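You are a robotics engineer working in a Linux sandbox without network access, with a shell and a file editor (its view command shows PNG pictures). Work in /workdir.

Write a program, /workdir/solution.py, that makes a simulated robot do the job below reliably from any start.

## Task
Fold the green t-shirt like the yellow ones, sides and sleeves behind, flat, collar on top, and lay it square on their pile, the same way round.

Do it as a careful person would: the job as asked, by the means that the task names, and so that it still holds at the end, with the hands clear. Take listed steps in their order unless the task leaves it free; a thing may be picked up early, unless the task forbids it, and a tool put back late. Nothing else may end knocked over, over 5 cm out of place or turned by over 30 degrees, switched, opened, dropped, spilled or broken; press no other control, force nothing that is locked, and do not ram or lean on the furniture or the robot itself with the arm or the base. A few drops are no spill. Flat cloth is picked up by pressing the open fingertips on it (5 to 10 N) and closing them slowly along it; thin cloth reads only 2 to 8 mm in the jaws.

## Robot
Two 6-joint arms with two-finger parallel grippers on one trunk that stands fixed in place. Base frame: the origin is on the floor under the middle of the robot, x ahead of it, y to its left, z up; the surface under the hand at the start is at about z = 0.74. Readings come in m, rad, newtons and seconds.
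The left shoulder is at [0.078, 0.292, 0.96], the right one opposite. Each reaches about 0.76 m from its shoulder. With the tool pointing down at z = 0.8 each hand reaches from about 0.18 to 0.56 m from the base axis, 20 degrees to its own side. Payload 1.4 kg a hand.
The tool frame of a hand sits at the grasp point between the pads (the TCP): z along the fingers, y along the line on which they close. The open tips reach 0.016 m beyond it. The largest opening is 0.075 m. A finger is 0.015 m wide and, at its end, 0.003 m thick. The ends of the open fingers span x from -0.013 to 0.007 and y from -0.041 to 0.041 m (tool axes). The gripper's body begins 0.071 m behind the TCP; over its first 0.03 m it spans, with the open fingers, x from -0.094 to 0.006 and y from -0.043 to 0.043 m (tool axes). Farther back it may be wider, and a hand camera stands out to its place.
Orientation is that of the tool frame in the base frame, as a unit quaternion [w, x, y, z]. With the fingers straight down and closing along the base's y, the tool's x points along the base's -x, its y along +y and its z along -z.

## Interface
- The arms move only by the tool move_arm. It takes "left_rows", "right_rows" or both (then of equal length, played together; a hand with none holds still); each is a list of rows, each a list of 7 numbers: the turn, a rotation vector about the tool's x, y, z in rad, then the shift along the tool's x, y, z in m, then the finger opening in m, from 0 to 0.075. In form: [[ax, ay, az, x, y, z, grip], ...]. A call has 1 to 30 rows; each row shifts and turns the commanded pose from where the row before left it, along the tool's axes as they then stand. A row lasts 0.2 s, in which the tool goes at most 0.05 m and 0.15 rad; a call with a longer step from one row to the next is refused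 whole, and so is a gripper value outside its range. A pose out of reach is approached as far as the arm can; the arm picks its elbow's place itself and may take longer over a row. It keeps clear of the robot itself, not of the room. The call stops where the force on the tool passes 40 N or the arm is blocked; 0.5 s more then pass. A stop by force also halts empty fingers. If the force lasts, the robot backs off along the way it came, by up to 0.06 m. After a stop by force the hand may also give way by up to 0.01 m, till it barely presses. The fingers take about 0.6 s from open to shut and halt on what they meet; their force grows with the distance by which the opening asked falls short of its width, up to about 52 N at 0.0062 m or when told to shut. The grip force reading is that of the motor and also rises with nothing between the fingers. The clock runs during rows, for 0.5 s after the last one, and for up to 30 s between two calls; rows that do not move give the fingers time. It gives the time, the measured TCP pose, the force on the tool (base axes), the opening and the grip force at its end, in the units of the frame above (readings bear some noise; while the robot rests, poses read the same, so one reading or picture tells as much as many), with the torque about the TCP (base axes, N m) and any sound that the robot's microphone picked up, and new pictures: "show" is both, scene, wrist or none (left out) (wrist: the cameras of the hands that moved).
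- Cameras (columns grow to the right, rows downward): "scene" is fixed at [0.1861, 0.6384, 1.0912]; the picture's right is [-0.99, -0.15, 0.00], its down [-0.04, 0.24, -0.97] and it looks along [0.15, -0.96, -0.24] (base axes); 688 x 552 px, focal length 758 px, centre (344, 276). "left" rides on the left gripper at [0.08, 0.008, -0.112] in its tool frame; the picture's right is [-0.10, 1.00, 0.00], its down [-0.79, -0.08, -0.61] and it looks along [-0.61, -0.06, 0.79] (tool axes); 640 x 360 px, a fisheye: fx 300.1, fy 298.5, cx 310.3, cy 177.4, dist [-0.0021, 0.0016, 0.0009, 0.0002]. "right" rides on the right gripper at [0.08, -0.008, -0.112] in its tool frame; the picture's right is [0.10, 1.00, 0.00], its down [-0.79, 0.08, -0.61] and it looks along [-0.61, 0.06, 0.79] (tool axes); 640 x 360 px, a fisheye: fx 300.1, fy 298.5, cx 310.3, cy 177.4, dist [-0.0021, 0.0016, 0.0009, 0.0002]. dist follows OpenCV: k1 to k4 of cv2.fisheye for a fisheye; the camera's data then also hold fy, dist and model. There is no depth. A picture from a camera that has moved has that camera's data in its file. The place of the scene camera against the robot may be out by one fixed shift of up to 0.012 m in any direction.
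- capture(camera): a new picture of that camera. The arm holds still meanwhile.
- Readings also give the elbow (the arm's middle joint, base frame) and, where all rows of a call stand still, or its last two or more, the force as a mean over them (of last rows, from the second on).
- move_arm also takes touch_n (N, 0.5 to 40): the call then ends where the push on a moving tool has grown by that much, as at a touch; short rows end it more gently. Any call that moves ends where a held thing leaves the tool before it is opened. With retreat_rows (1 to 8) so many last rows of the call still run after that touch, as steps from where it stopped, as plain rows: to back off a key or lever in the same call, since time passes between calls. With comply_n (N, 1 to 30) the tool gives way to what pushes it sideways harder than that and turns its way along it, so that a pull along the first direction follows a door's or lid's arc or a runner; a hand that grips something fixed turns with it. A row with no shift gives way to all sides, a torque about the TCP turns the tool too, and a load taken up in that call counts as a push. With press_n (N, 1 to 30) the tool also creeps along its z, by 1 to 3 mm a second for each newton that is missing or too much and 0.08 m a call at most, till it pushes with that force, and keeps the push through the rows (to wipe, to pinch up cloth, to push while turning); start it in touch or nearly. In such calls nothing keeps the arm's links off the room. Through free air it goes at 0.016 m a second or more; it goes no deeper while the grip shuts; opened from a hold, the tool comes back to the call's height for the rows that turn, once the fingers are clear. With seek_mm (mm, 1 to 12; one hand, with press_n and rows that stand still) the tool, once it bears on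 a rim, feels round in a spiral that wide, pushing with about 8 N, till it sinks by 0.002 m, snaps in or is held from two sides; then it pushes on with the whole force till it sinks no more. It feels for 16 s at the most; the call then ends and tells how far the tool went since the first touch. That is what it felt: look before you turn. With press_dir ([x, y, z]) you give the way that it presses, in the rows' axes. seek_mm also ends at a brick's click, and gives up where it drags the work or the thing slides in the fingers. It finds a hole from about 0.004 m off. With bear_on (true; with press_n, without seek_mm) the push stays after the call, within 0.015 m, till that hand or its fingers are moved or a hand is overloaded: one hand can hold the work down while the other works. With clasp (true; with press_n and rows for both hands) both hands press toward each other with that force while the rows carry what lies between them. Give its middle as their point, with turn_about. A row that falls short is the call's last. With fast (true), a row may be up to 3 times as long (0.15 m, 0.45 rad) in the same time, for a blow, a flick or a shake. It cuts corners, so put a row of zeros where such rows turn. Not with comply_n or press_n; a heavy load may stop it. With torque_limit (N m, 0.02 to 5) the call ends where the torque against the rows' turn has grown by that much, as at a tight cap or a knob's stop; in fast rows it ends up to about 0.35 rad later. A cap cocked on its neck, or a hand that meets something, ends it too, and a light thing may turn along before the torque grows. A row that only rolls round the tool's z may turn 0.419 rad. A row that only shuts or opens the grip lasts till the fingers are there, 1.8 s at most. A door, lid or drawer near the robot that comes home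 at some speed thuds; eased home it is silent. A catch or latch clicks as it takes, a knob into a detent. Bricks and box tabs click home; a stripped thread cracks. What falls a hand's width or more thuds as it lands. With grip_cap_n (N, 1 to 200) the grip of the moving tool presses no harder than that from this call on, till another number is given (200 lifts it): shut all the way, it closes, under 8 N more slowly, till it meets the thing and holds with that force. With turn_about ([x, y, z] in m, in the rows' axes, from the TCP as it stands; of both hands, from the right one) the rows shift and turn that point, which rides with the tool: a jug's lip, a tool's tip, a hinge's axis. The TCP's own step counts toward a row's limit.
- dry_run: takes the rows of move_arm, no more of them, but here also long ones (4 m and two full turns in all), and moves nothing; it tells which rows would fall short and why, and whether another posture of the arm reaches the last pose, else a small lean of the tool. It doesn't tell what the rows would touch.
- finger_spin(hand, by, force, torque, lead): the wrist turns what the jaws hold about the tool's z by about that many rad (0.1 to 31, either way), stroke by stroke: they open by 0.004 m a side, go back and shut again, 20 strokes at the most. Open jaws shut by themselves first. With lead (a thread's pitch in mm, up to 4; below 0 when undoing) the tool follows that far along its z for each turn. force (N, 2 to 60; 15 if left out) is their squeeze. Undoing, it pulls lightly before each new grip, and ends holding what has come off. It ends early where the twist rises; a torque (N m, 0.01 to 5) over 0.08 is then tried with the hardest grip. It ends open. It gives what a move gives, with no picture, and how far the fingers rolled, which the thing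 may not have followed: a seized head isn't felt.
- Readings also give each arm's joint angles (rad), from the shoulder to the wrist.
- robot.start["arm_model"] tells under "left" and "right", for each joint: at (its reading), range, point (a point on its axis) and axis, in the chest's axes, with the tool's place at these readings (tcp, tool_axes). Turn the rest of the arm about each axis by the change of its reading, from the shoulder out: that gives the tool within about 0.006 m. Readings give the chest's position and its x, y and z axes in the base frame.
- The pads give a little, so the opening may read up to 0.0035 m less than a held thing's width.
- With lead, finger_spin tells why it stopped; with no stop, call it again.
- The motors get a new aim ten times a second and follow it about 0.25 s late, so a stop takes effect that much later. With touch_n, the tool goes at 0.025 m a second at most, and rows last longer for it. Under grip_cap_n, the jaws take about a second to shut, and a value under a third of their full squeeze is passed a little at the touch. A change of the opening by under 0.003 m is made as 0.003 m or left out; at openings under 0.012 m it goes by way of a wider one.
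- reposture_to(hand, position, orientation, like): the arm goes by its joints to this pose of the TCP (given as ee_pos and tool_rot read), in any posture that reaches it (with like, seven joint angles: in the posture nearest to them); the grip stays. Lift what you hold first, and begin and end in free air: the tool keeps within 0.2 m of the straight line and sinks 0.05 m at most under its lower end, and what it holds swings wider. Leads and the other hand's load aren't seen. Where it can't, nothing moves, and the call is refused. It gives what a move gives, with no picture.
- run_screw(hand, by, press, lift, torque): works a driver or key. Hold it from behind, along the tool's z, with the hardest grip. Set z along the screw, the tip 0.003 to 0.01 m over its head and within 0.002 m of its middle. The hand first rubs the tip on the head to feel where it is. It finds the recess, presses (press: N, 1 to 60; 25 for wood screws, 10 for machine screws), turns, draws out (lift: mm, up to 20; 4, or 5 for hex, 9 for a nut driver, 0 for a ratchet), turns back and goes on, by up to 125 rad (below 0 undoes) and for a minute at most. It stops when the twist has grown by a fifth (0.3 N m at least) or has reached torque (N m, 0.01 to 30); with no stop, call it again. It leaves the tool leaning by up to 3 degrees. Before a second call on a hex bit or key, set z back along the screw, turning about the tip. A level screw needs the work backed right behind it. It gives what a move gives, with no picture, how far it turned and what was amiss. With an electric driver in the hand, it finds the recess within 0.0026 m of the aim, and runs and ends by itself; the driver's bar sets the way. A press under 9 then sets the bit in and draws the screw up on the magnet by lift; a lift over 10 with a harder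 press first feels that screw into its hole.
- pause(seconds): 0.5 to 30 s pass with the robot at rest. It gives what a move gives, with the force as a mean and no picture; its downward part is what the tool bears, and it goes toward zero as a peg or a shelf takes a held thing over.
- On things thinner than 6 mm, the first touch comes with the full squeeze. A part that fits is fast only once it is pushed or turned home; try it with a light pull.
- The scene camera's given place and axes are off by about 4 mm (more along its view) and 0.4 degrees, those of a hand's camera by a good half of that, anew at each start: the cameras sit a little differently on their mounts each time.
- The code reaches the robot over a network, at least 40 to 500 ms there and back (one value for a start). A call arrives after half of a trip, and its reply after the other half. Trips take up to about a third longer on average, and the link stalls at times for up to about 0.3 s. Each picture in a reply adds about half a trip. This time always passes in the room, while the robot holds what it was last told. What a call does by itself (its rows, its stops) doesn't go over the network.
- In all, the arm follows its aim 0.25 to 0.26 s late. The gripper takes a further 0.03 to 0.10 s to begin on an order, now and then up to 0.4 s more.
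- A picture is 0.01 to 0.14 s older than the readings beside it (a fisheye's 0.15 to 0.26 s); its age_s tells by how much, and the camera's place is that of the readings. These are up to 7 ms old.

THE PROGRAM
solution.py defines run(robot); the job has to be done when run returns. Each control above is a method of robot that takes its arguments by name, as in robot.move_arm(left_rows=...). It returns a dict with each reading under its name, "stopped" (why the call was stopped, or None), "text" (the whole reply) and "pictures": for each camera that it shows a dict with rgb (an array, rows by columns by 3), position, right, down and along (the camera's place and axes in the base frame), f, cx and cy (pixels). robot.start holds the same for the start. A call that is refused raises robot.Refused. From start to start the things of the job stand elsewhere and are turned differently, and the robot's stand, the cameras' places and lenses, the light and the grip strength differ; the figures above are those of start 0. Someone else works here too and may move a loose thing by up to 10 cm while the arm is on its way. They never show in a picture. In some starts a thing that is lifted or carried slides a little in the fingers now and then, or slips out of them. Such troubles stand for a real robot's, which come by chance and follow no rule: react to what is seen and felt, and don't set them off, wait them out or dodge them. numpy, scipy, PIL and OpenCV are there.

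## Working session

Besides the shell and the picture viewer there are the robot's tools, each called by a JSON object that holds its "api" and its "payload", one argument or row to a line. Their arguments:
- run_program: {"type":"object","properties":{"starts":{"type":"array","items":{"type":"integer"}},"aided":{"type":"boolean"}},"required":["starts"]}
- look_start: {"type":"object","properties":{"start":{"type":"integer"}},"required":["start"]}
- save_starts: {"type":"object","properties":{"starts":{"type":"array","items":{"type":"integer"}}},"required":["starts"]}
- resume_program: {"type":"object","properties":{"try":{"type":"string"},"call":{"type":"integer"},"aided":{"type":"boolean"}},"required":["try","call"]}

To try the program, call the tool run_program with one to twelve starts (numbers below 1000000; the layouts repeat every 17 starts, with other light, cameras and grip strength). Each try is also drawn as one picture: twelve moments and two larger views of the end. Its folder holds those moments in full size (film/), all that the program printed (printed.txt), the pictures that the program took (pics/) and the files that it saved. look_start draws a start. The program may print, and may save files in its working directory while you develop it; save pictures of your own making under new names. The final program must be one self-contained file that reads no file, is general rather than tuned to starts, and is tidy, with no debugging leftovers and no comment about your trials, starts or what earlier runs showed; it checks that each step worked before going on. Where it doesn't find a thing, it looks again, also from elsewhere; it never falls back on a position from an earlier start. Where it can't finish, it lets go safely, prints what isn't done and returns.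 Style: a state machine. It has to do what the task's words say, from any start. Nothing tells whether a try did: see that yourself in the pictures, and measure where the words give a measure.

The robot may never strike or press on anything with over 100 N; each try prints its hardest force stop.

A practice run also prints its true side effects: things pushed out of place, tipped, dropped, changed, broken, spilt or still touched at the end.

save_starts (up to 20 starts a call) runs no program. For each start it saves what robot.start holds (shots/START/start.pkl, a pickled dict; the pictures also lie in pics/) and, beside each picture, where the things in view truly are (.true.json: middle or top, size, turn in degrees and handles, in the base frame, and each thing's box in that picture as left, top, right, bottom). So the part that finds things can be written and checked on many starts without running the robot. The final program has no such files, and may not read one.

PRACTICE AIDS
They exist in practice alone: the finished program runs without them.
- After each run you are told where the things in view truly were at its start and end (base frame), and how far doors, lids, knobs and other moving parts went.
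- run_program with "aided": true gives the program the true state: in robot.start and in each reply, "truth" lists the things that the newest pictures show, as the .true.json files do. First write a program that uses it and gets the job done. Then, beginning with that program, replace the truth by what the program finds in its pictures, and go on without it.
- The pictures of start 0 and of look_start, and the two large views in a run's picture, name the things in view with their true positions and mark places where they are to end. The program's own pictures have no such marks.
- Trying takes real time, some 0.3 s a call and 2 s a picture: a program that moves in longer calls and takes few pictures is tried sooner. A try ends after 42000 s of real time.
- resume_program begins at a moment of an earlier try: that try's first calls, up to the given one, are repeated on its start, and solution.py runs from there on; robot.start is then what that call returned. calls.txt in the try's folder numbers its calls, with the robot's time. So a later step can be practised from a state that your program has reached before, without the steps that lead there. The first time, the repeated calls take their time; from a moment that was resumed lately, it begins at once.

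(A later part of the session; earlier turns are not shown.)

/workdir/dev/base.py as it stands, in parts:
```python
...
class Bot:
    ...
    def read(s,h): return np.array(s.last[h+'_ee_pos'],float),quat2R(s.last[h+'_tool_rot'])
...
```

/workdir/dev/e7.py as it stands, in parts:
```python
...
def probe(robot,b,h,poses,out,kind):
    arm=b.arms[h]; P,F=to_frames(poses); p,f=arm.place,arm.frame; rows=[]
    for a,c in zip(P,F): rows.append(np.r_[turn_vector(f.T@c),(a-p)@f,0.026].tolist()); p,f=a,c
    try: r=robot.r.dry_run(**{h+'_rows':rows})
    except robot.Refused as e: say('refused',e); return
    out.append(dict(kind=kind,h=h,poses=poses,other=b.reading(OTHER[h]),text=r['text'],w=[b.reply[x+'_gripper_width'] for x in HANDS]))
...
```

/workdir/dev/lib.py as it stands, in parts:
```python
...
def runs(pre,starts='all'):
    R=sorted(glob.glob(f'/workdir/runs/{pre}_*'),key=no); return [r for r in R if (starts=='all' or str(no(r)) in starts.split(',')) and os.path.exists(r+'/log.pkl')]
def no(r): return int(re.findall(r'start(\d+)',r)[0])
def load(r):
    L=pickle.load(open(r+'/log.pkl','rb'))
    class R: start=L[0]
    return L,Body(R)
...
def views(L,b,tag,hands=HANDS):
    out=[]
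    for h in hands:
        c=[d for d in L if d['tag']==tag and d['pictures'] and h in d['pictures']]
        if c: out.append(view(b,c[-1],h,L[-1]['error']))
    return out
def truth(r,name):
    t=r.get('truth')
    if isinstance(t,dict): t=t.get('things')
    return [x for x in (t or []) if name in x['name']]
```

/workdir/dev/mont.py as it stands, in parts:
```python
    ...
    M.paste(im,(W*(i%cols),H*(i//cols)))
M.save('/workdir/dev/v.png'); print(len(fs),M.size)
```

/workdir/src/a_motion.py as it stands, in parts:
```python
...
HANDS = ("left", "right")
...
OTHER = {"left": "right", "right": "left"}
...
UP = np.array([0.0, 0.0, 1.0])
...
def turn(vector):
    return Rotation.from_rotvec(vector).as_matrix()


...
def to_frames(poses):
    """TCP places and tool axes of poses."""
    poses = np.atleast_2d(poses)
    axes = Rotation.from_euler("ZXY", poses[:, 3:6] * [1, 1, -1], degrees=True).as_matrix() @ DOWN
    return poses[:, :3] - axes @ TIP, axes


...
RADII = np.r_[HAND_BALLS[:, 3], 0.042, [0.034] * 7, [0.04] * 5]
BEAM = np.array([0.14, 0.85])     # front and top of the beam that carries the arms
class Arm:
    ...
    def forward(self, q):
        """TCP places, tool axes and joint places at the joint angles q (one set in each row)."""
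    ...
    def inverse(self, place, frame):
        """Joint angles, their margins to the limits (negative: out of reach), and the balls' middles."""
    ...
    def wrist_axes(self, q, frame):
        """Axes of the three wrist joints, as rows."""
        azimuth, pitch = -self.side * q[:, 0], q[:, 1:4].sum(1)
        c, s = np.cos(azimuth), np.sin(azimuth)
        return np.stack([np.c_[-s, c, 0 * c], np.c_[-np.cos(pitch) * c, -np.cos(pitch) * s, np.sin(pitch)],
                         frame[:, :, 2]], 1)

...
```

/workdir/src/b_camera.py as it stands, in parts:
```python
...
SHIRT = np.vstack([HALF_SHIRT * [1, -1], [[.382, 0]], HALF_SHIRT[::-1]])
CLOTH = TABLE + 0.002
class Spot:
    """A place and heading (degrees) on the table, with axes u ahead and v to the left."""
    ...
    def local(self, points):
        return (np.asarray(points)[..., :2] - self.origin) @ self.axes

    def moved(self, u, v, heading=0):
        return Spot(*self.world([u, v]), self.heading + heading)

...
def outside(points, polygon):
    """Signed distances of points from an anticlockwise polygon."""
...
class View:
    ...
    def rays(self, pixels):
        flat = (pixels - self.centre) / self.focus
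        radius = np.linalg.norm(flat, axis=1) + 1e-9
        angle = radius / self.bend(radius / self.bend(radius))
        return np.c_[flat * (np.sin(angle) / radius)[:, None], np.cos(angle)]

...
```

```bash
cd /workdir && cat runs/009_start1020/say.txt | cut -c1-400 && cat dev/lib.py && python -c "
import pickle,glob,collections,re
C=collections.Counter()
for f in glob.glob('runs/009_*/probe.pkl'):
    for p in pickle.load(open(f,'rb')):
        C[(p['kind'],re.sub(r'[-\d.]+','#',p['text'])[:250])]+=1
for k,v in C.most_common(20): print(v,k)
"
```

```text
1 v0 n=7 t=2.6 rt=8 | l [371,59,960,-9,-2,4] d[1,-1,0] F[-1,0,-1] w=75.0/0 | r [419,-400,959,9,-2,2] d[-1,1,-1] F[-3,2,-2] w=75.0/0
2 v0 n=1 t=3.7 rt=12 | l [370,59,960,-9,-2,4] d[0,-1,0] F[1,0,1] w=75.0/0 | r [419,-401,959,10,-2,2] d[-1,0,-1] F[-2,1,0] w=75.0/0
3 v1 n=5 t=5.9 rt=18 | l [427,149,967,-76,9,0] d[-3,-1,-3] F[3,-2,1] w=75.0/0 | r [425,-146,968,77,-9,0] d[-5,4,-2] F[-2,-2,-1] w=75.0/0
4 v1 n=1 t=6.9 rt=22 | l [428,150,968,-78,9,0] d[-2,0,-2] F[0,0,-1] w=75.0/0 | r [426,-147,968,78,-9,0] d[-4,3,-2] F[2,1,0] w=75.0/0
5 v2 n=6 t=9.2 rt=28 | l [299,155,802,-3,1,-11] d[-1,5,2] F[0,0,0] w=75.0/0 | r [296,-156,803,3,-1,-11] d[-4,-6,3] F[0,0,1] w=75.0/0
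6 v2 n=1 t=10.2 rt=32 | l [301,151,801,-1,0,-10] d[1,1,1] F[-1,0,0] w=75.0/0 | r [299,-151,801,1,0,-10] d[-1,-1,1] F[1,0,2] w=75.0/0
7 v3 n=5 t=12.6 rt=38 | l [518,228,804,29,-1,10] d[-3,-1,4] F[-2,0,0] w=75.0/0 | r [520,-229,802,-29,1,10] d[0,1,2] F[-4,0,0] w=75.0/0
8 v3 n=1 t=13.7 rt=42 | l [518,230,803,29,-1,10] d[-2,0,3] F[-5,0,0] w=75.0/0 | r [521,-229,802,-29,1,10] d[1,0,2] F[-4,0,0] w=75.0/0
9 v4 n=6 t=16.3 rt=48 | l [596,92,803,-54,0,34] d[-4,2,3] F[-5,1,0] w=75.0/0 | r [599,-91,800,54,0,34] d[-1,-1,0] F[1,1,1] w=75.0/0
10 v4 n=1 t=17.4 rt=52 | l [598,91,803,-54,0,34] d[-2,1,3] F[-4,1,2] w=75.0/0 | r [599,-91,800,54,0,34] d[-1,0,0] F[-1,0,-1] w=75.0/0
11 v5 n=7 t=20.1 rt=59 | l [265,95,802,-109,-2,24] d[-5,5,2] F[1,0,0] w=75.0/0 | r [265,-93,799,109,2,25] d[-5,-3,-1] F[1,2,-1] w=75.0/0
12 v5 n=1 t=21.1 rt=64 | l [269,93,802,-109,-1,25] d[-1,3,2] F[2,0,-1] w=75.0/0 | r [269,-91,799,110,1,25] d[-1,-1,-2] F[2,2,0] w=75.0/0
13 v6 n=9 t=24.4 rt=72 | l [454,98,930,-91,2,30] d[3,-2,0] F[-2,1,0] w=75.0/0 | r [364,-500,898,59,-1,1] d[4,0,-2] F[-2,1,-1] w=75.0/0
14 v6 n=1 t=25.6 rt=76 | l [450,99,930,-91,1,30] d[0,-1,0] F[-3,1,0] w=75.0/0 | r [360,-500,898,59,0,1] d[0,0,-2] F[-1,2,0] w=75.0/0
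15 v7 n=7 t=28.1 rt=82 | l [430,147,966,-79,9,1] d[1,-3,-4] F[0,0,0] w=75.0/0 | r [431,-146,968,79,-10,1] d[1,4,-2] F[-4,-1,-1] w=75.0/0
16 v7 n=1 t=29.1 rt=86 | l [430,150,968,-78,10,0] d[0,0,-2] F[-1,0,-1] w=75.0/0 | r [430,-146,969,79,-10,1] d[0,3,-1] F[-1,-1,-2] w=75.0/0
17 probe n=5 t=31.2 rt=89 | l [346,306,901,-3,1,-1] d[-4,6,1] F[3,0,0] w=26.4/0 | r [346,-305,898,3,-1,-1] d[-4,-4,-2] F[2,0,0] w=26.4/0
18 probe n=1 t=42.0 rt=119 | l [349,303,899,0,0,0] d[-1,3,-1] F[-2,0,-1] w=74.7/0 | r [348,-301,897,1,0,0] d[-2,-1,-2] F[2,0,0] w=74.7/0
19 probe n=6 t=53.3 rt=152 | l [488,-9,852,-41,3,23] d[-8,2,2] F[-3,1,0] w=26.4/0 | r [347,-329,898,0,0,0] d[-3,1,-2] F[-1,0,-1] w=26.4/0
20 probe n=8 t=65.7 rt=185 | l [353,328,899,-1,1,0] d[3,-2,-1] F[2,0,0] w=26.4/0 | r [448,-53,850,108,-13,21] d[-5,-5,0] F[-2,-1,0] w=26.4/0
21 probe n=8 t=78.1 rt=215 | l [328,-20,850,21,0,23] d[-3,1,0] F[-2,2,0] w=26.4/0 | r [353,-330,899,2,1,1] d[3,0,-1] F[3,0,0] w=26.4/0
22 probe n=7 t=90.1 rt=245 | l [353,329,898,1,1,0] d[3,-1,-2] F[2,0,0] w=26.4/0 | r [409,-50,850,51,-16,1] d[-5,0,0] F[-2,-2,0] w=26.4/0
left hand would fall short: row 13, 14, 15, 16, 17, 18, 19, 20, 21, 22, 23, 24 (row 13: the arm would meet the robot's body; short by 0.006 m and 0.0 rad; no clear posture reaches the last pose from here)
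left hand would fall short: row 20, 21, 22, 23, 24, 25, 26, 27, 28 (row 20: the arm would meet the other arm; short by 0.004 m and 0.0 rad; no clear posture reaches the last pose from here; it does with the tool turned by [-0.175, 0.175, -0.087] rad about the base axes)
import sys,glob,re,pickle,os
exec(open('/workdir/src/a_motion.py').read()); exec(open('/workdir/src/b_camera.py').read())
np.set_printoptions(precision=3,suppress=True,linewidth=170)
def runs(pre,starts='all'):
    R=sorted(glob.glob(f'/workdir/runs/{pre}_*'),key=no); return [r for r in R if (starts=='all' or str(no(r)) in starts.split(',')) and os.path.exists(r+'/log.pkl')]
def no(r): return int(re.findall(r'start(\d+)',r)[0])
def load(r):
    L=pickle.load(open(r+'/log.pkl','rb'))
    class R: start=L[0]
    return L,Body(R)
def view(b,d,h,err=None):
    b.reply=d
    if err is not None: b.arms[h].error=err[h]
    return View(b,h,d['pictures'][h])
def views(L,b,tag,hands=HANDS):
    out=[]
    for h in hands:
        c=[d for d in L if d['tag']==tag and d['pictures'] and h in d['pictures']]
        if c: out.append(view(b,c[-1],h,L[-1]['error']))
    return out
def truth(r,name):
    t=r.get('truth')
    if isinstance(t,dict): t=t.get('things')
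    return [x for x in (t or []) if name in x['name']]
419 ('arm', 'every row is in reach')
130 ('body', 'every row is in reach')
69 ('arm', 'right hand would fall short: row #, #, #, #, #, #, #, #, #, # (row #: the arm would meet the other arm; short by # m and # rad; no clear posture reaches the last pose from here; it does with the tool turned by [#, #, #] rad about the base axes)')
64 ('arm', 'left hand would fall short: row #, #, #, #, #, #, #, #, # (row #: the arm would meet the other arm; short by # m and # rad; no clear posture reaches the last pose from here; it does with the tool turned by [#, #, #] rad about the base axes)')
61 ('arm', 'left hand would fall short: row #, #, #, #, #, #, #, #, #, # (row #: the arm would meet the other arm; short by # m and # rad; no clear posture reaches the last pose from here; it does with the tool turned by [#, #, #] rad about the base axes)')
54 ('arm', 'right hand would fall short: row #, #, #, #, #, #, #, # (row #: the arm would meet the other arm; short by # m and # rad; no clear posture reaches the last pose from here; it does with the tool turned by [#, #, #] rad about the base axes)')
52 ('arm', 'right hand would fall short: row #, #, #, #, #, #, #, #, # (row #: the arm would meet the other arm; short by # m and # rad; no clear posture reaches the last pose from here; it does with the tool turned by [#, #, #] rad about the base axes)')
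50 ('arm', 'right hand would fall short: row #, #, #, #, #, #, #, #, #, #, # (row #: the arm would meet the other arm; short by # m and # rad; no clear posture reaches the last pose from here; it does with the tool turned by [#, #, #] rad about the base axes)')
48 ('arm', 'left hand would fall short: row #, #, #, #, #, #, # (row #: the arm would meet the other arm; short by # m and # rad; no clear posture reaches the last pose from here; it does with the tool turned by [#, #, #] rad about the base axes)')
47 ('arm', 'left hand would fall short: row #, #, #, #, #, #, #, # (row #: the arm would meet the other arm; short by # m and # rad; no clear posture reaches the last pose from here; it does with the tool turned by [#, #, #] rad about the base axes)')
45 ('arm', 'right hand would fall short: row #, #, #, #, #, #, # (row #: the arm would meet the other arm; short by # m and # rad; no clear posture reaches the last pose from here; it does with the tool turned by [#, #, #] rad about the base axes)')
43 ('arm', 'left hand would fall short: row #, #, #, #, #, # (row #: the arm would meet the other arm; short by # m and # rad; no clear posture reaches the last pose from here; it does with the tool turned by [#, #, #] rad about the base axes)')
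41 ('arm', 'right hand would fall short: row #, #, #, #, #, # (row #: the arm would meet the other arm; short by # m and # rad; no clear posture reaches the last pose from here; it does with the tool turned by [#, #, #] rad about the base axes)')
40 ('arm', 'left hand would fall short: row #, #, #, #, #, #, #, #, #, #, # (row #: the arm would meet the other arm; short by # m and # rad; no clear posture reaches the last pose from here; it does with the tool turned by [#, #, #] rad about the base axes)')
32 ('arm', 'right hand would fall short: row #, #, #, #, #, #, #, #, #, #, #, # (row #: the arm would meet the other arm; short by # m and # rad; no clear posture reaches the last pose from here; it does with the tool turned by [#, #, #] rad about the base axes)')
30 ('body', "right hand would fall short: row #, #, #, #, #, #, #, #, #, #, #, #, # (row #: the arm would meet the robot's body; short by # m and # rad; no clear posture reaches the last pose from here)")
29 ('body', "right hand would fall short: row #, #, #, #, #, #, #, #, #, #, #, #, #, #, #, #, #, # (row #: the arm would meet the robot's body; short by # m and # rad; no clear posture reaches the last pose from here)")
28 ('arm', 'right hand would fall short: row #, #, #, #, # (row #: the arm would meet the other arm; short by # m and # rad; no clear posture reaches the last pose from here; it does with the tool turned by [#, #, #] rad about the base axes)')
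27 ('body', "left hand would fall short: row #, #, #, #, #, #, #, #, #, #, #, # (row #: the arm would meet the robot's body; short by # m and # rad; no clear posture reaches the last pose from here)")
27 ('arm', 'right hand would fall short: row #, #, #, # (row #: the arm would meet the other arm; short by # m and # rad; no clear posture reaches the last pose from here; it does with the tool turned by [#, #, #] rad about the base axes)')
```

```bash
cd /workdir && cat > dev/k1.py <<'EOF'
exec(open('/workdir/dev/lib.py').read())
D={'arm':[], 'body':[]}
import collections; C=collections.Counter()
for r in runs('009'):
    L,b=load(r)
    print(no(r),np.array(L[0]['chest position']), b.arms['left'].foot, b.arms['left'].shoulder,b.arms['right'].foot)
    for p in pickle.load(open(r+'/probe.pkl','rb')):
        m=re.search(r'\(row (\d+): ([^;]*);',p['text']); h=p['h']
        k=int(m.group(1))-1 if m else None; why=m.group(2) if m else None; C[(p['kind'],why,k==0)]+=1
        P,F=to_frames(p['poses']); q,mg,B=b.arms[h].inverse(P,F); po,fo=p['other']; qo,_,Bo=b.arms[OTHER[h]].inverse(po[None],fo[None])
        D[p['kind']].append(dict(h=h,k=k,why=why,P=P,F=F,q=q,B=B,po=po,fo=fo,qo=qo[0],Bo=Bo[0],w=p['w'],poses=p['poses'],run=no(r)))
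for k,v in C.items(): print(k,v)
pickle.dump(D,open('dev/probes.pkl','wb'))
g=[];
for d in D['arm']:
    if d['k'] and 'other' in d['why']:
        G=np.linalg.norm(d['B'][d['k']][:,None]-d['Bo'],axis=-1)-RADII[:,None]-RADII; i,j=np.unravel_index(G.argmin(),G.shape); g.append((G.min(),i,j))
g=np.array(g); print('arm gap pct',np.percentile(g[:,0],[0,1,5,25,50,75,95,99,100]))
for i in range(23):
    s=(g[:,1]==i)|(g[:,2]==i)
    if s.sum(): print(i,s.sum(),np.percentile(g[s,0],[0,10,50,90,100]))
g=[]
for d in D['body']:
    if d['k'] and 'body' in d['why']:
        near=d['B'][d['k'],:11]; beyond=near[:,::2]-BEAM; G=np.linalg.norm(np.maximum(beyond,0),axis=-1)-RADII[:11]; g.append((G.min(),G.argmin(),abs(near[G.argmin(),1])))
g=np.array(g); print('body gap pct',np.percentile(g[:,0],[0,1,5,25,50,75,95,99,100]))
for i in range(11):
    s=(g[:,1]==i)
    if s.sum(): print(i,s.sum(),np.percentile(g[s,0],[0,10,50,90,100]))
EOF
OMP_NUM_THREADS=1 python dev/k1.py
```

```text
1020 [0.   0.   0.96] [0.06 0.3 ] [0.02 0.96] [ 0.06 -0.3 ]
1021 [-0.   -0.    0.96] [0.06 0.3 ] [0.02 0.96] [ 0.06 -0.3 ]
1022 [0.   0.   0.96] [0.06 0.3 ] [0.02 0.96] [ 0.06 -0.3 ]
1023 [-0.   -0.    0.96] [0.06 0.3 ] [0.02 0.96] [ 0.06 -0.3 ]
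1025 [-0.    0.    0.96] [0.06 0.3 ] [0.02 0.96] [ 0.06 -0.3 ]
1027 [0.   0.   0.96] [0.06 0.3 ] [0.02 0.96] [ 0.06 -0.3 ]
1028 [0.   0.   0.96] [0.06 0.3 ] [0.02 0.96] [ 0.06 -0.3 ]
1029 [-0.   -0.    0.96] [0.06 0.3 ] [0.02 0.96] [ 0.06 -0.3 ]
1030 [-0.   -0.    0.96] [0.06 0.3 ] [0.02 0.96] [ 0.06 -0.3 ]
1031 [0.   0.   0.96] [0.06 0.3 ] [0.02 0.96] [ 0.06 -0.3 ]
1034 [0.   0.   0.96] [0.06 0.3 ] [0.02 0.96] [ 0.06 -0.3 ]
1035 [ 0.   -0.    0.96] [0.06 0.3 ] [0.02 0.96] [ 0.06 -0.3 ]
('body', "the arm would meet the robot's body", False) 590
('body', None, False) 130
('arm', 'the arm would meet the other arm', False) 1018
('arm', None, False) 419
('arm', 'joint 4 at its end (1 is at the shoulder)', False) 3
arm gap pct [-0.039 -0.029 -0.019 -0.008 -0.002  0.005  0.018  0.033  0.051]
0 7 [-0.023 -0.022 -0.01  -0.006 -0.004]
1 32 [-0.036 -0.026 -0.013  0.009  0.016]
2 43 [-0.034 -0.025 -0.012  0.008  0.013]
3 230 [-0.039 -0.024 -0.007  0.01   0.023]
4 71 [-0.036 -0.017 -0.003  0.011  0.016]
5 55 [-0.014 -0.008 -0.003  0.008  0.016]
6 208 [-0.023 -0.009 -0.001  0.014  0.021]
7 6 [-0.004 -0.003 -0.002  0.     0.001]
8 3 [-0.008 -0.007 -0.006  0.005  0.007]
9 73 [-0.036 -0.02  -0.004  0.009  0.029]
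10 825 [-0.02  -0.01  -0.002  0.014  0.051]
13 12 [0.01  0.012 0.029 0.049 0.049]
14 7 [-0.003  0.002  0.012  0.028  0.042]
15 12 [0.    0.002 0.007 0.011 0.011]
16 28 [-0.001  0.003  0.01   0.016  0.019]
17 42 [0.001 0.012 0.018 0.027 0.049]
22 8 [0.025 0.027 0.033 0.046 0.051]
body gap pct [-0.008  0.007  0.011  0.021  0.028  0.041  0.051  0.055  0.058]
0 62 [0.004 0.02  0.027 0.044 0.05 ]
1 112 [0.018 0.023 0.03  0.049 0.053]
2 39 [0.021 0.024 0.03  0.054 0.058]
3 109 [0.018 0.025 0.035 0.051 0.055]
4 42 [0.015 0.025 0.045 0.053 0.055]
5 4 [0.014 0.015 0.021 0.023 0.024]
6 5 [0.009 0.01  0.013 0.018 0.018]
9 217 [-0.008  0.01   0.019  0.033  0.05 ]
```

```bash
cd /workdir && cat > dev/k2.py <<'EOF'
exec(open('/workdir/dev/lib.py').read())
D=pickle.load(open('dev/probes.pkl','rb')); L,b=load(runs('009')[0])
def links(arm,place,frame):
    q,_,B=arm.inverse(place,frame); upper,fore,last=arm.lengths
    az=-arm.side*q[:,0]; out=np.c_[np.cos(az),np.sin(az),0*az]; across=np.cross(UP,out)
    ray=lambda p: np.sin(p)[:,None]*out+np.cos(p)[:,None]*UP
    fr=lambda p: np.stack([ray(p-np.pi/2),across,ray(p)],-1)
    wrist=place-frame@arm.wrist_to_tcp; sh=np.r_[arm.foot,arm.shoulder[1]]+arm.shoulder[0]*out; el=sh+upper*ray(q[:,1])
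    pitch=q[:,1:4].sum(1); m=ray(pitch-np.pi/2)
    O=np.stack([place,wrist,wrist,el,sh],1); F=np.stack([frame,np.stack([m,np.cross(frame[:,:,2],m),frame[:,:,2]],-1),fr(pitch),fr(q[:,1]+q[:,2]),fr(q[:,1])],1)
    return O,F,B
arm=b.arms['left']; d=D['arm'][0]; O,F,B=links(b.arms[d['h']],d['P'][:1],d['F'][:1])
link=np.array([0]*10+[2]+[3]*7+[4]*5); loc=np.array([(B[0,i]-O[0,l])@F[0,l] for i,l in enumerate(link)]); X0=np.c_[loc,RADII]
print(arm.lengths,arm.wrist_to_tcp); print(np.c_[link,X0])
# extra balls
ex=np.array([[2,0.03,0,0,.036],[2,0.04,0,-.04,.03],[1,0.03,0,.03,.02]]); link=np.r_[link,ex[:,0].astype(int)]; X0=np.vstack([X0,ex[:,1:]])
A=[];Bk=[]
for d in D['arm']:
    if d['why'] and 'other' not in d['why']: continue
    O,F,B=links(b.arms[d['h']],d['P'],d['F']); Oo,Fo,_=links(b.arms[OTHER[d['h']]],d['po'][None],d['fo'][None]); k=d['k']
    if k: A.append(((O[k]+O[k-1])/2,(F[k]+F[k-1])/2,Oo[0],Fo[0],1))
    else:
        g=(np.linalg.norm(B[:,:,None]-d['Bo'],axis=-1)-RADII[:,None]-RADII).min((1,2)); k=g.argmin(); A.append((O[k],F[k],Oo[0],Fo[0],0))
for d in D['body']:
    O,F,B=links(b.arms[d['h']],d['P'],d['F']); k=d['k']
    Bk.append(((O[k]+O[k-1])/2,(F[k]+F[k-1])/2,1,d['w'][0],d['run']) if k else (O[-1],F[-1],0,d['w'][0],d['run']))
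A=[np.array(x) for x in zip(*A)]; Bk=[np.array(x) for x in zip(*Bk)]
def balls(O,F,X,link): return O[:,link]+np.einsum('nkij,kj->nki',F[:,link],X[:,:3])
def gaps(X,link):
    a,c=balls(A[0],A[1],X,link),balls(A[2],A[3],X,link)
    return np.linalg.norm(a[:,:,None]-c[:,None],axis=-1)-X[:,3,None]-X[:,3],a,c
pickle.dump((A,Bk,link,X0),open('dev/probes2.pkl','wb'))
G=gaps(X0,link)[0].min((1,2)); print('free',np.percentile(G[A[4]==0],[0,5,25,50,75,100]))
import matplotlib; matplotlib.use('Agg'); import matplotlib.pyplot as plt
Bb=balls(Bk[0],Bk[1],X0,link)[:,:11]; Gb=np.linalg.norm(np.maximum(Bb[...,::2]-BEAM,0),axis=-1)-X0[:11,3]; i=Gb.argmin(1); c=Bb[np.arange(len(i)),i]; s=Bk[2]==1
fig,ax=plt.subplots(2,2,figsize=(14,9)); ax=ax.ravel()
ax[0].scatter(c[s,1],Gb.min(1)[s],c=i[s],cmap='tab10',s=9); ax[0].scatter(c[~s,1],Gb.min(1)[~s],c='k',marker='x',s=9)
ax[1].scatter(c[s,2],Gb.min(1)[s],c=i[s],cmap='tab10',s=9); ax[1].scatter(c[~s,2],Gb.min(1)[~s],c='k',marker='x',s=9)
ax[2].scatter(c[s,0],c[s,2],c=i[s],cmap='tab10',s=9); ax[2].scatter(c[~s,0],c[~s,2],c='k',marker='x',s=9)
ax[3].scatter(Bk[3][s]+np.random.rand(s.sum())*.02,Gb.min(1)[s],c=i[s],cmap='tab10',s=9)
plt.savefig('dev/v.png',dpi=70)
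EOF
OMP_NUM_THREADS=1 python dev/k2.py
```

```text
(np.float64(0.26400312498150474), np.float64(0.25227867527795533), np.float64(0.07396981726191387)) [0.044 0.    0.166]
[[ 0.    -0.01  -0.    -0.02   0.022]
 [ 0.    -0.02  -0.    -0.055  0.036]
 [ 0.    -0.055  0.    -0.06   0.034]
 [ 0.    -0.082 -0.    -0.068  0.028]
 [ 0.    -0.044  0.    -0.088  0.04 ]
 [ 0.    -0.044 -0.    -0.125  0.036]
 [ 0.    -0.044  0.    -0.166  0.04 ]
 [ 0.     0.02   0.    -0.112  0.008]
 [ 0.     0.05   0.    -0.112  0.008]
 [ 0.     0.085  0.    -0.118  0.018]
 [ 2.     0.055  0.     0.     0.042]
 [ 3.     0.06  -0.     0.     0.034]
 [ 3.     0.06  -0.     0.041  0.034]
 [ 3.     0.06   0.     0.082  0.034]
 [ 3.     0.06   0.     0.123  0.034]
 [ 3.     0.06   0.     0.163  0.034]
 [ 3.     0.06   0.     0.204  0.034]
 [ 3.     0.06   0.     0.245  0.034]
 [ 4.     0.     0.     0.     0.04 ]
 [ 4.     0.    -0.     0.066  0.04 ]
 [ 4.    -0.    -0.     0.132  0.04 ]
 [ 4.    -0.     0.     0.198  0.04 ]
 [ 4.     0.     0.     0.264  0.04 ]]
free [-0.041 -0.035 -0.022 -0.007  0.009  0.063]Traceback (most recent call last):
  File "/workdir/dev/k2.py", line 34, in <module>
    import matplotlib; matplotlib.use('Agg'); import matplotlib.pyplot as plt
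    ^^^^^^^^^^^^^^^^^
ModuleNotFoundError: No module named 'matplotlib'
```

```bash
cd /workdir && cat > dev/k3.py <<'EOF'
exec(open('/workdir/dev/lib.py').read())
A,Bk,link,X0=pickle.load(open('dev/probes2.pkl','rb'))
ex=np.array([[0,-.06,.025,-.07,.025],[0,-.06,-.025,-.07,.025],[0,-.015,.025,-.07,.025],[0,-.015,-.025,-.07,.025],[0,0,0,.005,.015]]); link=np.r_[link,ex[:,0].astype(int)]; X0=np.vstack([X0,ex[:,1:]])
def balls(O,F,X): return O[:,link]+np.einsum('nkij,kj->nki',F[:,link],X[:,:3])
n=len(X0); hand=np.where(link<=2)[0]
def rj(x,T):
    X=x[:-3].reshape(n,4); beam=x[-3:-1]; mg=x[-1]
    a,c=balls(A[0],A[1],X),balls(A[2],A[3],X); d=a[:,:,None]-c[:,None]; N=np.linalg.norm(d,axis=-1); G=N-X[:,3,None]-X[:,3]; g=G.min((1,2)); W=np.exp(-(G-g[:,None,None])/T); W/=W.sum((1,2),keepdims=True)
    u=d/N[...,None]*W[...,None]; J=np.zeros((len(g),n,4)); J[...,:3]=np.einsum('nki,nkij->nkj',u.sum(2),A[1][:,link])-np.einsum('nki,nkij->nkj',u.sum(1),A[3][:,link]); J[...,3]=-W.sum(1)-W.sum(2)
    act=(A[4]==1)|(g<0); r1=g*act; J1=np.c_[J.reshape(len(g),-1),np.zeros((len(g),3))]*act[:,None]
    a=balls(Bk[0],Bk[1],X); by=np.maximum(a[...,::2]-beam,1e-9); N=np.linalg.norm(by,axis=-1); G=N-X[:,3]-mg; G[:,link>2]=1; g=G.min(1); W=np.exp(-(G-g[:,None])/T); W/=W.sum(1,keepdims=True)
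    u=np.zeros(a.shape); u[...,::2]=by/N[...,None]*W[...,None]; J=np.zeros((len(g),n,4)); J[...,:3]=np.einsum('nki,nkij->nkj',u,Bk[1][:,link]); J[...,3]=-W
    act=(Bk[2]==1)|(g<0); r2=g*act; J2=np.c_[J.reshape(len(g),-1),-u.sum(1)[:,::2],-np.ones(len(g))]*act[:,None]
    return r1,r2,np.vstack([J1,J2]),W,a
x0=np.r_[X0.ravel(),.165,.87,0.0]; x=x0.copy()
for it in range(70):
    r1,r2,J,W,a=rj(x,0.004 if it<30 else .001); r=np.r_[r1,r2]; w=1/np.sqrt(1+(r/.004)**2)
    x=x-0.5*np.linalg.solve((J*w[:,None]).T@J+np.eye(len(x))*(0.03+.5),(J*w[:,None]).T@r+0.03*(x-x0))
    if it%10==9: print(it,np.percentile(r1[A[4]==1],[0,1,5,50,95,99,100]),np.percentile(r2[Bk[2]==1],[0,1,5,50,95,99,100]))
X=x[:-3].reshape(n,4); print(np.c_[link,X,W.sum(0)]); print(x[-3:])
s=Bk[2]==1; i=W.argmax(1); c=a[np.arange(len(i)),i]
for r_ in np.unique(Bk[4]): print(r_,np.percentile(r2[s&(Bk[4]==r_)],[10,50,90]))
for lo in np.arange(0,.4,.05):
    m=s&(abs(c[:,1])>lo)&(abs(c[:,1])<lo+.05)
    if m.any(): print('y',round(lo,2),m.sum(),np.percentile(r2[m],[10,50,90]))
for m in (Bk[3]<.05,Bk[3]>.05): print('w',np.percentile(r2[s&m],[10,50,90]))
EOF
OMP_NUM_THREADS=1 python dev/k3.py
```

```text
9 [-0.017 -0.009 -0.006  0.     0.007  0.015  0.025] [-0.017 -0.015 -0.012  0.001  0.011  0.019  0.021]
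19 [-0.012 -0.008 -0.005  0.     0.007  0.013  0.019] [-0.015 -0.013 -0.012  0.     0.012  0.02   0.022]
29 [-0.012 -0.008 -0.005  0.     0.006  0.011  0.019] [-0.013 -0.013 -0.011  0.     0.013  0.018  0.02 ]
39 [-0.012 -0.008 -0.005  0.     0.006  0.01   0.019] [-0.014 -0.014 -0.011  0.     0.013  0.017  0.019]
49 [-0.012 -0.008 -0.005  0.     0.006  0.01   0.019] [-0.014 -0.013 -0.012  0.     0.013  0.017  0.021]
59 [-0.012 -0.008 -0.005  0.     0.006  0.01   0.02 ] [-0.014 -0.013 -0.012  0.     0.013  0.017  0.02 ]
69 [-0.012 -0.008 -0.005  0.     0.006  0.01   0.02 ] [-0.014 -0.013 -0.013  0.     0.013  0.017  0.02 ]
[[  0.     -0.007   0.025  -0.039   0.008  90.814]
 [  0.     -0.001  -0.019  -0.041   0.007  66.724]
 [  0.     -0.065  -0.023  -0.035   0.004  18.287]
 [  0.     -0.092   0.024  -0.04    0.004  30.969]
 [  0.     -0.091  -0.001  -0.1     0.006   0.482]
 [  0.     -0.045  -0.     -0.139   0.027   1.004]
 [  0.     -0.047  -0.002  -0.183   0.028   0.002]
 [  0.      0.007   0.001  -0.112   0.008   0.   ]
 [  0.      0.081   0.001  -0.093  -0.001  92.397]
 [  0.      0.083  -0.001  -0.114   0.01  120.274]
 [  2.      0.073  -0.      0.01    0.03    0.   ]
 [  3.      0.06   -0.      0.      0.034   0.   ]
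 [  3.      0.06    0.      0.041   0.035   0.   ]
 [  3.      0.057  -0.005   0.073   0.041   0.   ]
 [  3.      0.05   -0.002   0.123   0.027   0.   ]
 [  3.      0.055  -0.002   0.169   0.031   0.   ]
 [  3.      0.042   0.      0.229   0.035   0.   ]
 [  3.      0.058  -0.001   0.252   0.047   0.   ]
 [  4.     -0.     -0.      0.      0.04    0.   ]
 [  4.     -0.     -0.      0.066   0.04    0.   ]
 [  4.     -0.      0.      0.132   0.04    0.   ]
 [  4.      0.     -0.      0.198   0.04    0.   ]
 [  4.      0.039  -0.002   0.311   0.089   0.   ]
 [  2.      0.008  -0.     -0.05    0.044   0.   ]
 [  2.      0.072  -0.     -0.014   0.03    0.   ]
 [  1.      0.017  -0.      0.013   0.029   0.001]
 [  0.     -0.09    0.042  -0.067   0.004  43.821]
 [  0.     -0.082  -0.044  -0.065   0.008  76.53 ]
 [  0.     -0.011   0.045  -0.07    0.009  87.399]
 [  0.     -0.001  -0.048  -0.066   0.002  72.328]
 [  0.     -0.013   0.006   0.011   0.003  18.969]]
[0.17  0.846 0.005]
1020 [-0.008  0.001  0.005]
1021 [-0.006  0.001  0.007]
1022 [-0.007 -0.001  0.005]
1023 [-0.013  0.     0.008]
1025 [-0.007  0.     0.008]
1027 [-0.008  0.001  0.011]
1028 [-0.011  0.001  0.013]
1029 [-0.01  -0.001  0.012]
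1030 [-0.012 -0.001  0.012]
1031 [-0.011  0.001  0.008]
1034 [-0.011 -0.     0.008]
1035 [-0.008  0.     0.009]
y 0.0 138 [-0.009  0.001  0.008]
y 0.05 121 [-0.011  0.     0.009]
y 0.1 98 [-0.008  0.001  0.01 ]
y 0.15 90 [-0.007  0.001  0.009]
y 0.2 81 [-0.01  0.    0.01]
y 0.25 40 [-0.007 -0.001  0.008]
y 0.3 17 [-0.005  0.001  0.007]
y 0.35 4 [-0.013 -0.007 -0.002]
w [-0.013 -0.003  0.004]
w [-0.003  0.003  0.013]
```

```bash
cd /workdir && cat dev/tags.py | head -30 && OMP_NUM_THREADS=1 python dev/tags.py 4 200 009 1020 v0/left v1/left v2/left v3/left v4/left v5/left v6/left start/left v0/right v1/right v2/right v3/right v4/right v5/right v6/right start/right
```

```text
import sys,glob,os,pickle,re
from PIL import Image,ImageDraw
# usage: tags.py cols height runprefix starts(comma|all) "tag/cam[/crop]" ...
cols=int(sys.argv[1]); H=int(sys.argv[2]); ims=[]
runs=sorted(glob.glob(f'/workdir/runs/{sys.argv[3]}_*'),key=lambda r:int(re.findall(r'start(\d+)',r)[0]))
if sys.argv[4]!='all': runs=[r for r in runs if re.findall(r'start(\d+)',r)[0] in sys.argv[4].split(',')]
for r in runs:
    L=pickle.load(open(r+'/log.pkl','rb'))
    for a in sys.argv[5:]:
        tag,cam,*crop=a.split('/'); idx=-1
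        if '#' in tag: tag,idx=tag.split('#'); idx=int(idx)
        c=[d for d in L if d['tag']==tag and d['pictures'] and cam in d['pictures']]
        im=Image.fromarray(c[idx]['pictures'][cam]['rgb']) if c and idx<len(c) else Image.new('RGB',(640,360))
        if im.size==(688,552): im=im.crop((0,165,688,552)).resize((640,360))
        if crop: im=im.crop(tuple(map(int,crop[0].split(','))))
        im=im.resize((im.size[0]*H//im.size[1],H),Image.LANCZOS).point(lambda v:int(255*(v/255)**0.75))
        d=ImageDraw.Draw(im); t=re.findall(r'start(\d+)',r)[0]+' '+tag; d.rectangle((0,0,6*len(t)+4,11),fill='black'); d.text((2,0),t,fill='white'); ims.append(im)
rows=[ims[i:i+cols] for i in range(0,len(ims),cols)]
M=Image.new('RGB',(max(sum(i.size[0] for i in r) for r in rows),H*len(rows)))
for j,r in enumerate(rows):
    x=0
    for im in r: M.paste(im,(x,H*j)); x+=im.size[0]
M.save('/workdir/dev/'+os.environ.get('O','v')+'.png'); print(M.size)
(1420, 800)
```

View /workdir/dev/v.png

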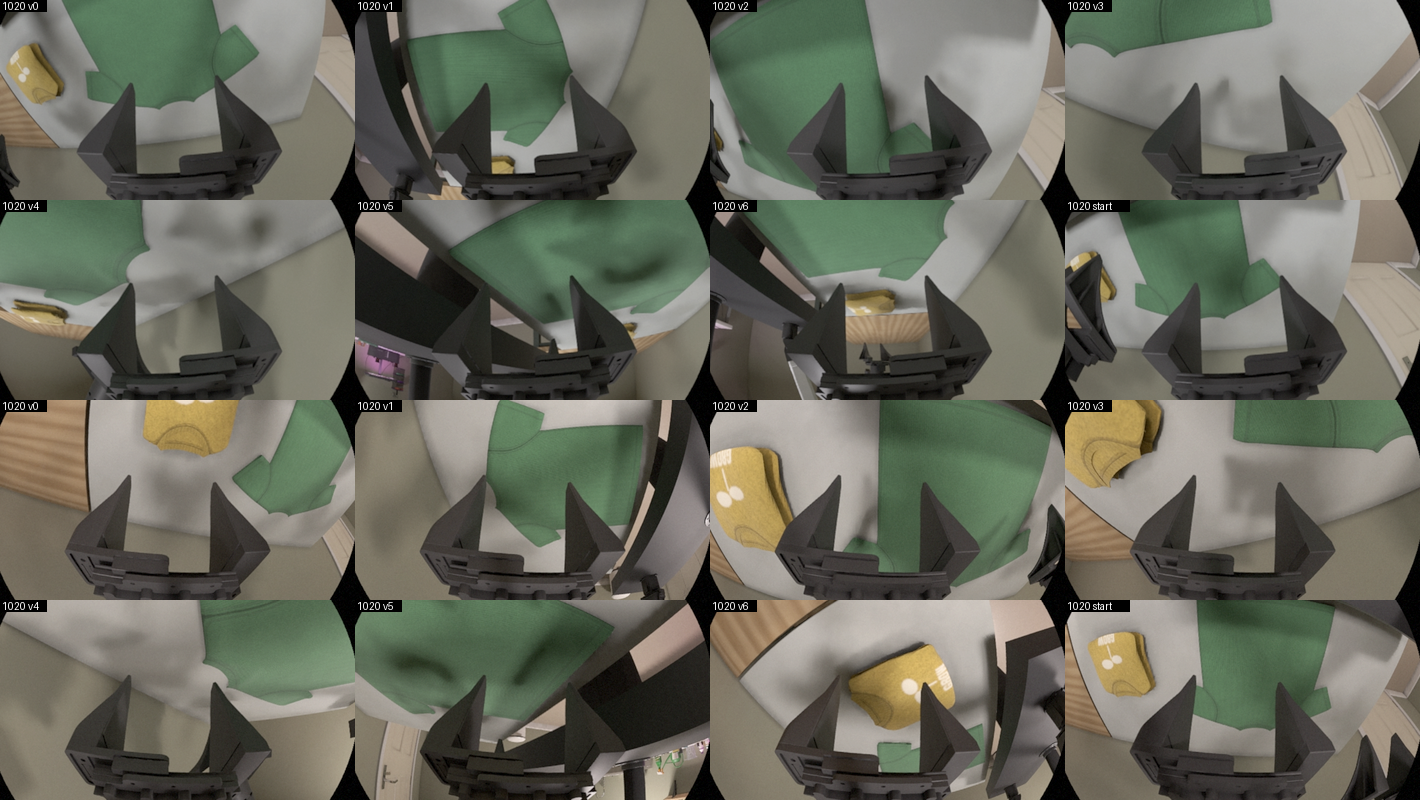

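```bash
cd /workdir && cat >> dev/lib.py <<'EOF'
def shirt_truth(t):
    c=np.array(t['own_corners']+[t['neck']])[:,:2]
    M=np.array([[0,-.1507],[0,.1507],[.306,.2303],[.306,-.2303],[.385,0]])
    a=M-M.mean(0); b=c-c.mean(0); ang=np.arctan2((a[:,0]*b[:,1]-a[:,1]*b[:,0]).sum(),(a*b).sum())
    return Spot(*c.mean(0),np.degrees(ang)).moved(*-M.mean(0))
EOF
cat > dev/c3.py <<'EOF'
exec(open('/workdir/dev/lib.py').read())
def resid(S,place,axes,rays):
    r=rays@axes.T; t=(CLOTH-place[2])/np.minimum(r[:,2],-.02); P=place+r*t[:,None]
    return outside(S.local(P),SHIRT)/(t*t/(place[2]-CLOTH))**.5/np.sqrt(t)*300
def cam(v,x,model):
    arm=v.arm; q=arm.inverse(v.place[None],v.frame[None])[0]; p,f=v.place,v.frame
    if 'J' in model:
        p0,f0,_=arm.forward(q); p1,f1,_=arm.forward(q+x[0:6]); p=p+(p1-p0)[0]; f=f1[0]@f0[0].T@f
    if 'W' in model: f=turn(x[6:9]@arm.wrist_axes(q,v.frame[None])[0])@f
    if 'S' in model: p=p+x[9:12]
    if 'B' in model: f=turn(x[18:21])@f
    m0,m1=v.mount
    if 'M' in model: m0=m0+x[12:15]; m1=turn(x[15:18])@m1
    return p+f@m0,f@m1
sig=np.r_[[.05]*6,[.05]*3,[.004]*3,[.003]*3,[.005]*3,[.03]*3]
for r in runs('009',sys.argv[1]):
    L,b=load(r); S=shirt_truth(truth(L[0],'green')[0])
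    for h in HANDS:
        V=[views(L,b,t,[h])[0] for t in ['start']+[f'v{i}' for i in range(8)]]; V=[v for v in V if len(v.green_rim)>20]
        for v in V: v.R=v.green_rim[::2]
        for model in sys.argv[2].split(','):
            idx=np.concatenate([{'J':np.r_[0:6],'W':np.r_[6:9],'S':np.r_[9:12],'M':np.r_[12:18],'B':np.r_[18:21]}[c] for c in model])
            def full(y): x=np.zeros(21); x[idx]=y*sig[idx]; return x
            y=np.zeros(len(idx))
            for fs in (5,1):
                f=least_squares(lambda y:np.concatenate([resid(S,*cam(v,full(y),model),v.R) for v in V]+[y*2]),y,loss='cauchy',f_scale=fs*1.5); y=f.x
            x=full(y); x=x*np.r_[[57.3]*9,[1000]*6,[57.3]*6]
            print(no(r),h[0],model.ljust(5),'cost %.0f'%f.cost,np.round([np.median(abs(resid(S,*cam(v,full(y),model),v.R))) for v in V],1),np.round(x[idx],1))
EOF
OMP_NUM_THREADS=1 python dev/c3.py 1020,1021,1022 W,WS,WM,WSM,J,JM,JWM
```

```text
1020 l W     cost 851 [1.7 0.9 0.6 4.8 2.7 4.7 4.5 0.5 0.8] [ 2.7  0.3 -0.5]
1020 l WS    cost 736 [1.1 1.2 0.8 6.7 0.5 1.5 5.5 1.2 0.9] [ 1.8  0.4 -0.7 -2.8  0.6 -2.8]
1020 l WM    cost 659 [0.3 1.8 1.2 1.6 0.4 4.3 2.2 0.7 0.5] [ 2.6  0.5 -0.7  4.5  1.7 -1.3  0.6 -0.4 -0. ]
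1020 l WSM   cost 474 [0.3 1.3 0.8 1.3 0.4 1.7 0.4 1.8 0.7] [  2.4  -0.   -0.6   0.3   2.1 -15.1   2.8  -0.2 -16.2   0.2  -0.3  -0. ]
1020 l J     cost 547 [0.4 0.9 0.9 1.9 0.5 0.7 5.2 0.4 0.6] [-0.3  1.6 -2.1  2.8 -0.1  0.8]
1020 l JM    cost 514 [0.7 0.9 0.9 1.3 0.5 0.8 4.5 0.9 0.6] [-0.3  1.7 -2.   2.6 -0.   0.7  0.   0.1 -1.5  0.2 -0.1 -0. ]
1020 l JWM   cost 487 [0.3 1.3 1.1 1.8 0.4 0.8 1.4 0.9 0.4] [-0.7  0.8  0.6 -0.5 -0.1  0.9  1.8 -0.3  0.4  2.8 -2.8 -7.5 -0.2 -0.4  0. ]
1020 r W     cost 627 [1.1 1.9 0.4 1.1 2.  5.5 5.4 1.4 0.5] [ 1.   0.4 -0. ]
1020 r WS    cost 562 [0.6 1.6 0.5 0.6 0.7 4.  4.6 1.5 0.4] [ 0.8  0.5  0.2 -1.3 -0.3 -2.2]
1020 r WM    cost 479 [0.2 0.9 0.7 1.3 0.4 4.4 3.9 2.3 0.5] [ 1.   0.1  0.3  4.5 -0.5  2.8 -0.4 -0.8  0. ]
1020 r WSM   cost 331 [0.4 1.2 0.6 0.6 0.5 2.4 1.3 1.4 0.4] [  0.8  -0.    0.2   0.1   0.6 -13.8   0.5  -0.9 -13.3  -0.3  -0.1   0. ]
1020 r J     cost 483 [1.1 1.6 0.7 1.3 0.4 2.3 4.5 1.6 0.6] [ 0.2  0.4 -0.5  0.9 -0.1  0.5]
1020 r JM    cost 338 [0.4 1.2 0.6 1.  0.6 0.3 1.6 2.1 0.4] [-0.2  0.6  0.6 -0.5 -0.1  0.2  0.   1.5 -5.2 -0.2 -0.2 -0. ]
1020 r JWM   cost 323 [0.3 1.1 0.6 0.6 0.6 0.3 2.3 1.9 0.4] [ 0.1  0.8  0.  -0.1  0.8  0.6  0.2  1.  -0.2  0.6  1.7 -3.9 -0.1 -0.2 -0. ]
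1021 l W     cost 724 [0.4 0.3 0.7 2.6 2.  2.9 6.8 1.4 0.4] [ 1.4  1.2 -0.9]
1021 l WS    cost 633 [0.3 0.7 1.1 1.6 0.7 0.8 5.5 0.6 0.8] [ 1.4  1.3 -0.9  0.7 -1.2 -2. ]
1021 l WM    cost 605 [0.6 0.5 1.1 3.3 0.4 1.7 3.5 1.1 0.4] [ 1.3  1.4 -1.2  2.3 -2.2  1.3 -0.1 -0.3  0. ]
1021 l WSM   cost 303 [0.5 0.2 0.5 0.6 0.4 0.9 0.5 1.2 0.6] [  1.6   0.9  -0.8   4.2  -0.2 -11.6   2.9   1.1 -12.2   0.1  -0.2  -0. ]
1021 l J     cost 535 [0.5 0.4 0.6 0.9 0.7 1.1 6.5 1.5 0.6] [ 0.3  1.4 -2.1  2.   1.1  1.4]
1021 l JM    cost 503 [0.7 0.6 0.9 1.8 0.9 1.4 1.8 1.  0.7] [ 0.   1.  -0.9  1.1  0.9  1.4  0.3 -2.2 -2.5 -0.2  0.  -0. ]
1021 l JWM   cost 458 [0.5 0.4 0.7 1.5 0.6 0.5 1.2 0.9 0.6] [ 0.2  0.9 -0.5 -0.1  1.3  4.5  1.5 -0.4  3.1  2.4 -0.1 -4.1 -0.3 -0.2  0. ]
1021 r W     cost 604 [1.2 0.5 1.6 2.2 1.7 2.7 2.7 1. ] [-1.5  1.3 -3.3]
1021 r WS    cost 287 [0.8 0.5 1.2 0.9 0.4 1.5 0.5 0.8] [-1.4  1.1 -3.2  0.9  3.4 -1.7]
1021 r WM    cost 327 [0.3 0.4 0.8 0.4 1.7 1.7 4.9 0.7] [-1.6  1.6 -3.6 -2.   2.8  3.2  0.3 -0.2 -0. ]
1021 r WSM   cost 134 [0.3 0.4 0.5 0.5 0.5 1.  0.7 0.2] [-1.4  0.4 -3.4 -0.8  5.1 -4.7 -0.6 -2.6 -3.2 -0.5 -0.3 -0. ]
1021 r J     cost 260 [1.2 0.5 0.6 0.6 0.4 3.7 0.6 0.3] [ 0.6  0.3 -0.7 -0.3 -0.8 -2.9]
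1021 r JM    cost 139 [0.2 0.4 0.5 0.2 0.4 0.8 1.  0.2] [ 0.6  0.6  0.1 -1.4 -0.3 -3.   1.3 -0.7 -3.2 -0.7 -0.4 -0. ]
1021 r JWM   cost 102 [0.4 0.3 0.4 0.2 0.3 0.3 0.8 0.3] [ 0.8  0.7 -1.4  1.1 -0.5 -2.5 -1.8 -0.4 -0.4 -1.  -2.5  2.7 -0.8 -0.2  0. ]
1022 l W     cost 883 [0.9 2.5 1.7 4.1 1.2 1.6 3.3 0.7 1.2] [ 1.5  1.4 -0.8]
1022 l WS    cost 739 [1.6 2.7 1.4 1.5 1.  4.2 1.3 0.3 0.5] [ 1.6  0.3 -0.4  3.5  3.6 -2.6]
1022 l WM    cost 763 [0.6 1.5 1.2 3.6 0.7 3.8 3.5 0.6 0.7] [ 1.8  1.6 -0.3  0.2  2.6 -0.3  0.3 -0.4 -0. ]
1022 l WSM   cost 461 [0.5 1.3 0.7 0.6 0.7 2.6 0.4 1.  0.7] [  2.1   0.8  -0.4   3.4   2.1 -10.2   1.9   0.8 -11.8  -0.1  -0.5  -0. ]
1022 l J     cost 686 [0.9 1.6 1.5 2.1 0.9 1.3 2.5 1.  0.9] [ 0.   1.5 -2.9  3.   1.1  1. ]
1022 l JM    cost 585 [0.3 1.1 0.9 0.5 0.7 1.9 1.3 1.4 0.7] [ 0.5  1.6 -3.5  3.6  1.4  0.8 -1.4  3.9  3.6  0.4 -0.  -0. ]
1022 l JWM   cost 569 [0.4 1.1 0.9 0.6 0.7 2.3 0.8 0.8 0.8] [ 0.2  1.5 -2.5  2.1  1.3  0.8  1.  -0.2  0.2  0.3  2.8 -0.1  0.2 -0.3 -0. ]
1022 r W     cost 619 [1.6 1.2 0.8 1.3 0.6 5.9 0.5 3.5 0.8] [0.6 0.4 2.6]
1022 r WS    cost 584 [1.8 1.2 0.6 0.7 0.3 6.7 2.1 2.9 0.6] [ 0.7  0.6  2.4  1.9 -0.3 -1.7]
1022 r WM    cost 403 [0.4 1.3 0.5 0.6 0.7 5.8 0.7 3.1 0.4] [ 0.6 -0.3  2.4  0.7 -1.4  3.2 -0.7 -0.6  0. ]
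1022 r WSM   cost 348 [0.4 1.  0.7 0.4 0.3 3.8 0.6 3.4 0.6] [ 0.7  0.1  2.3  1.5 -1.5 -5.   2.5  1.1 -1.4 -0.3 -0.9  0. ]
1022 r J     cost 547 [1.3 1.2 0.7 1.6 0.5 2.3 0.6 4.4 0.8] [-0.1  0.8 -1.   0.8 -0.2  2.6]
1022 r JM    cost 350 [0.6 1.4 0.6 0.4 0.6 1.6 0.6 4.4 0.5] [ 0.4  0.7 -0.8  0.8  0.6  2.8 -0.3 -3.7  1.  -0.8 -0.4  0. ]
1022 r JWM   cost 334 [0.5 1.5 0.7 0.4 0.4 0.7 0.6 4.3 0.6] [ 0.5  0.7 -1.   1.1  1.3  0.4 -0.3  0.9  2.4 -0.6 -0.8  2.1 -0.7 -0.3  0. ]
```

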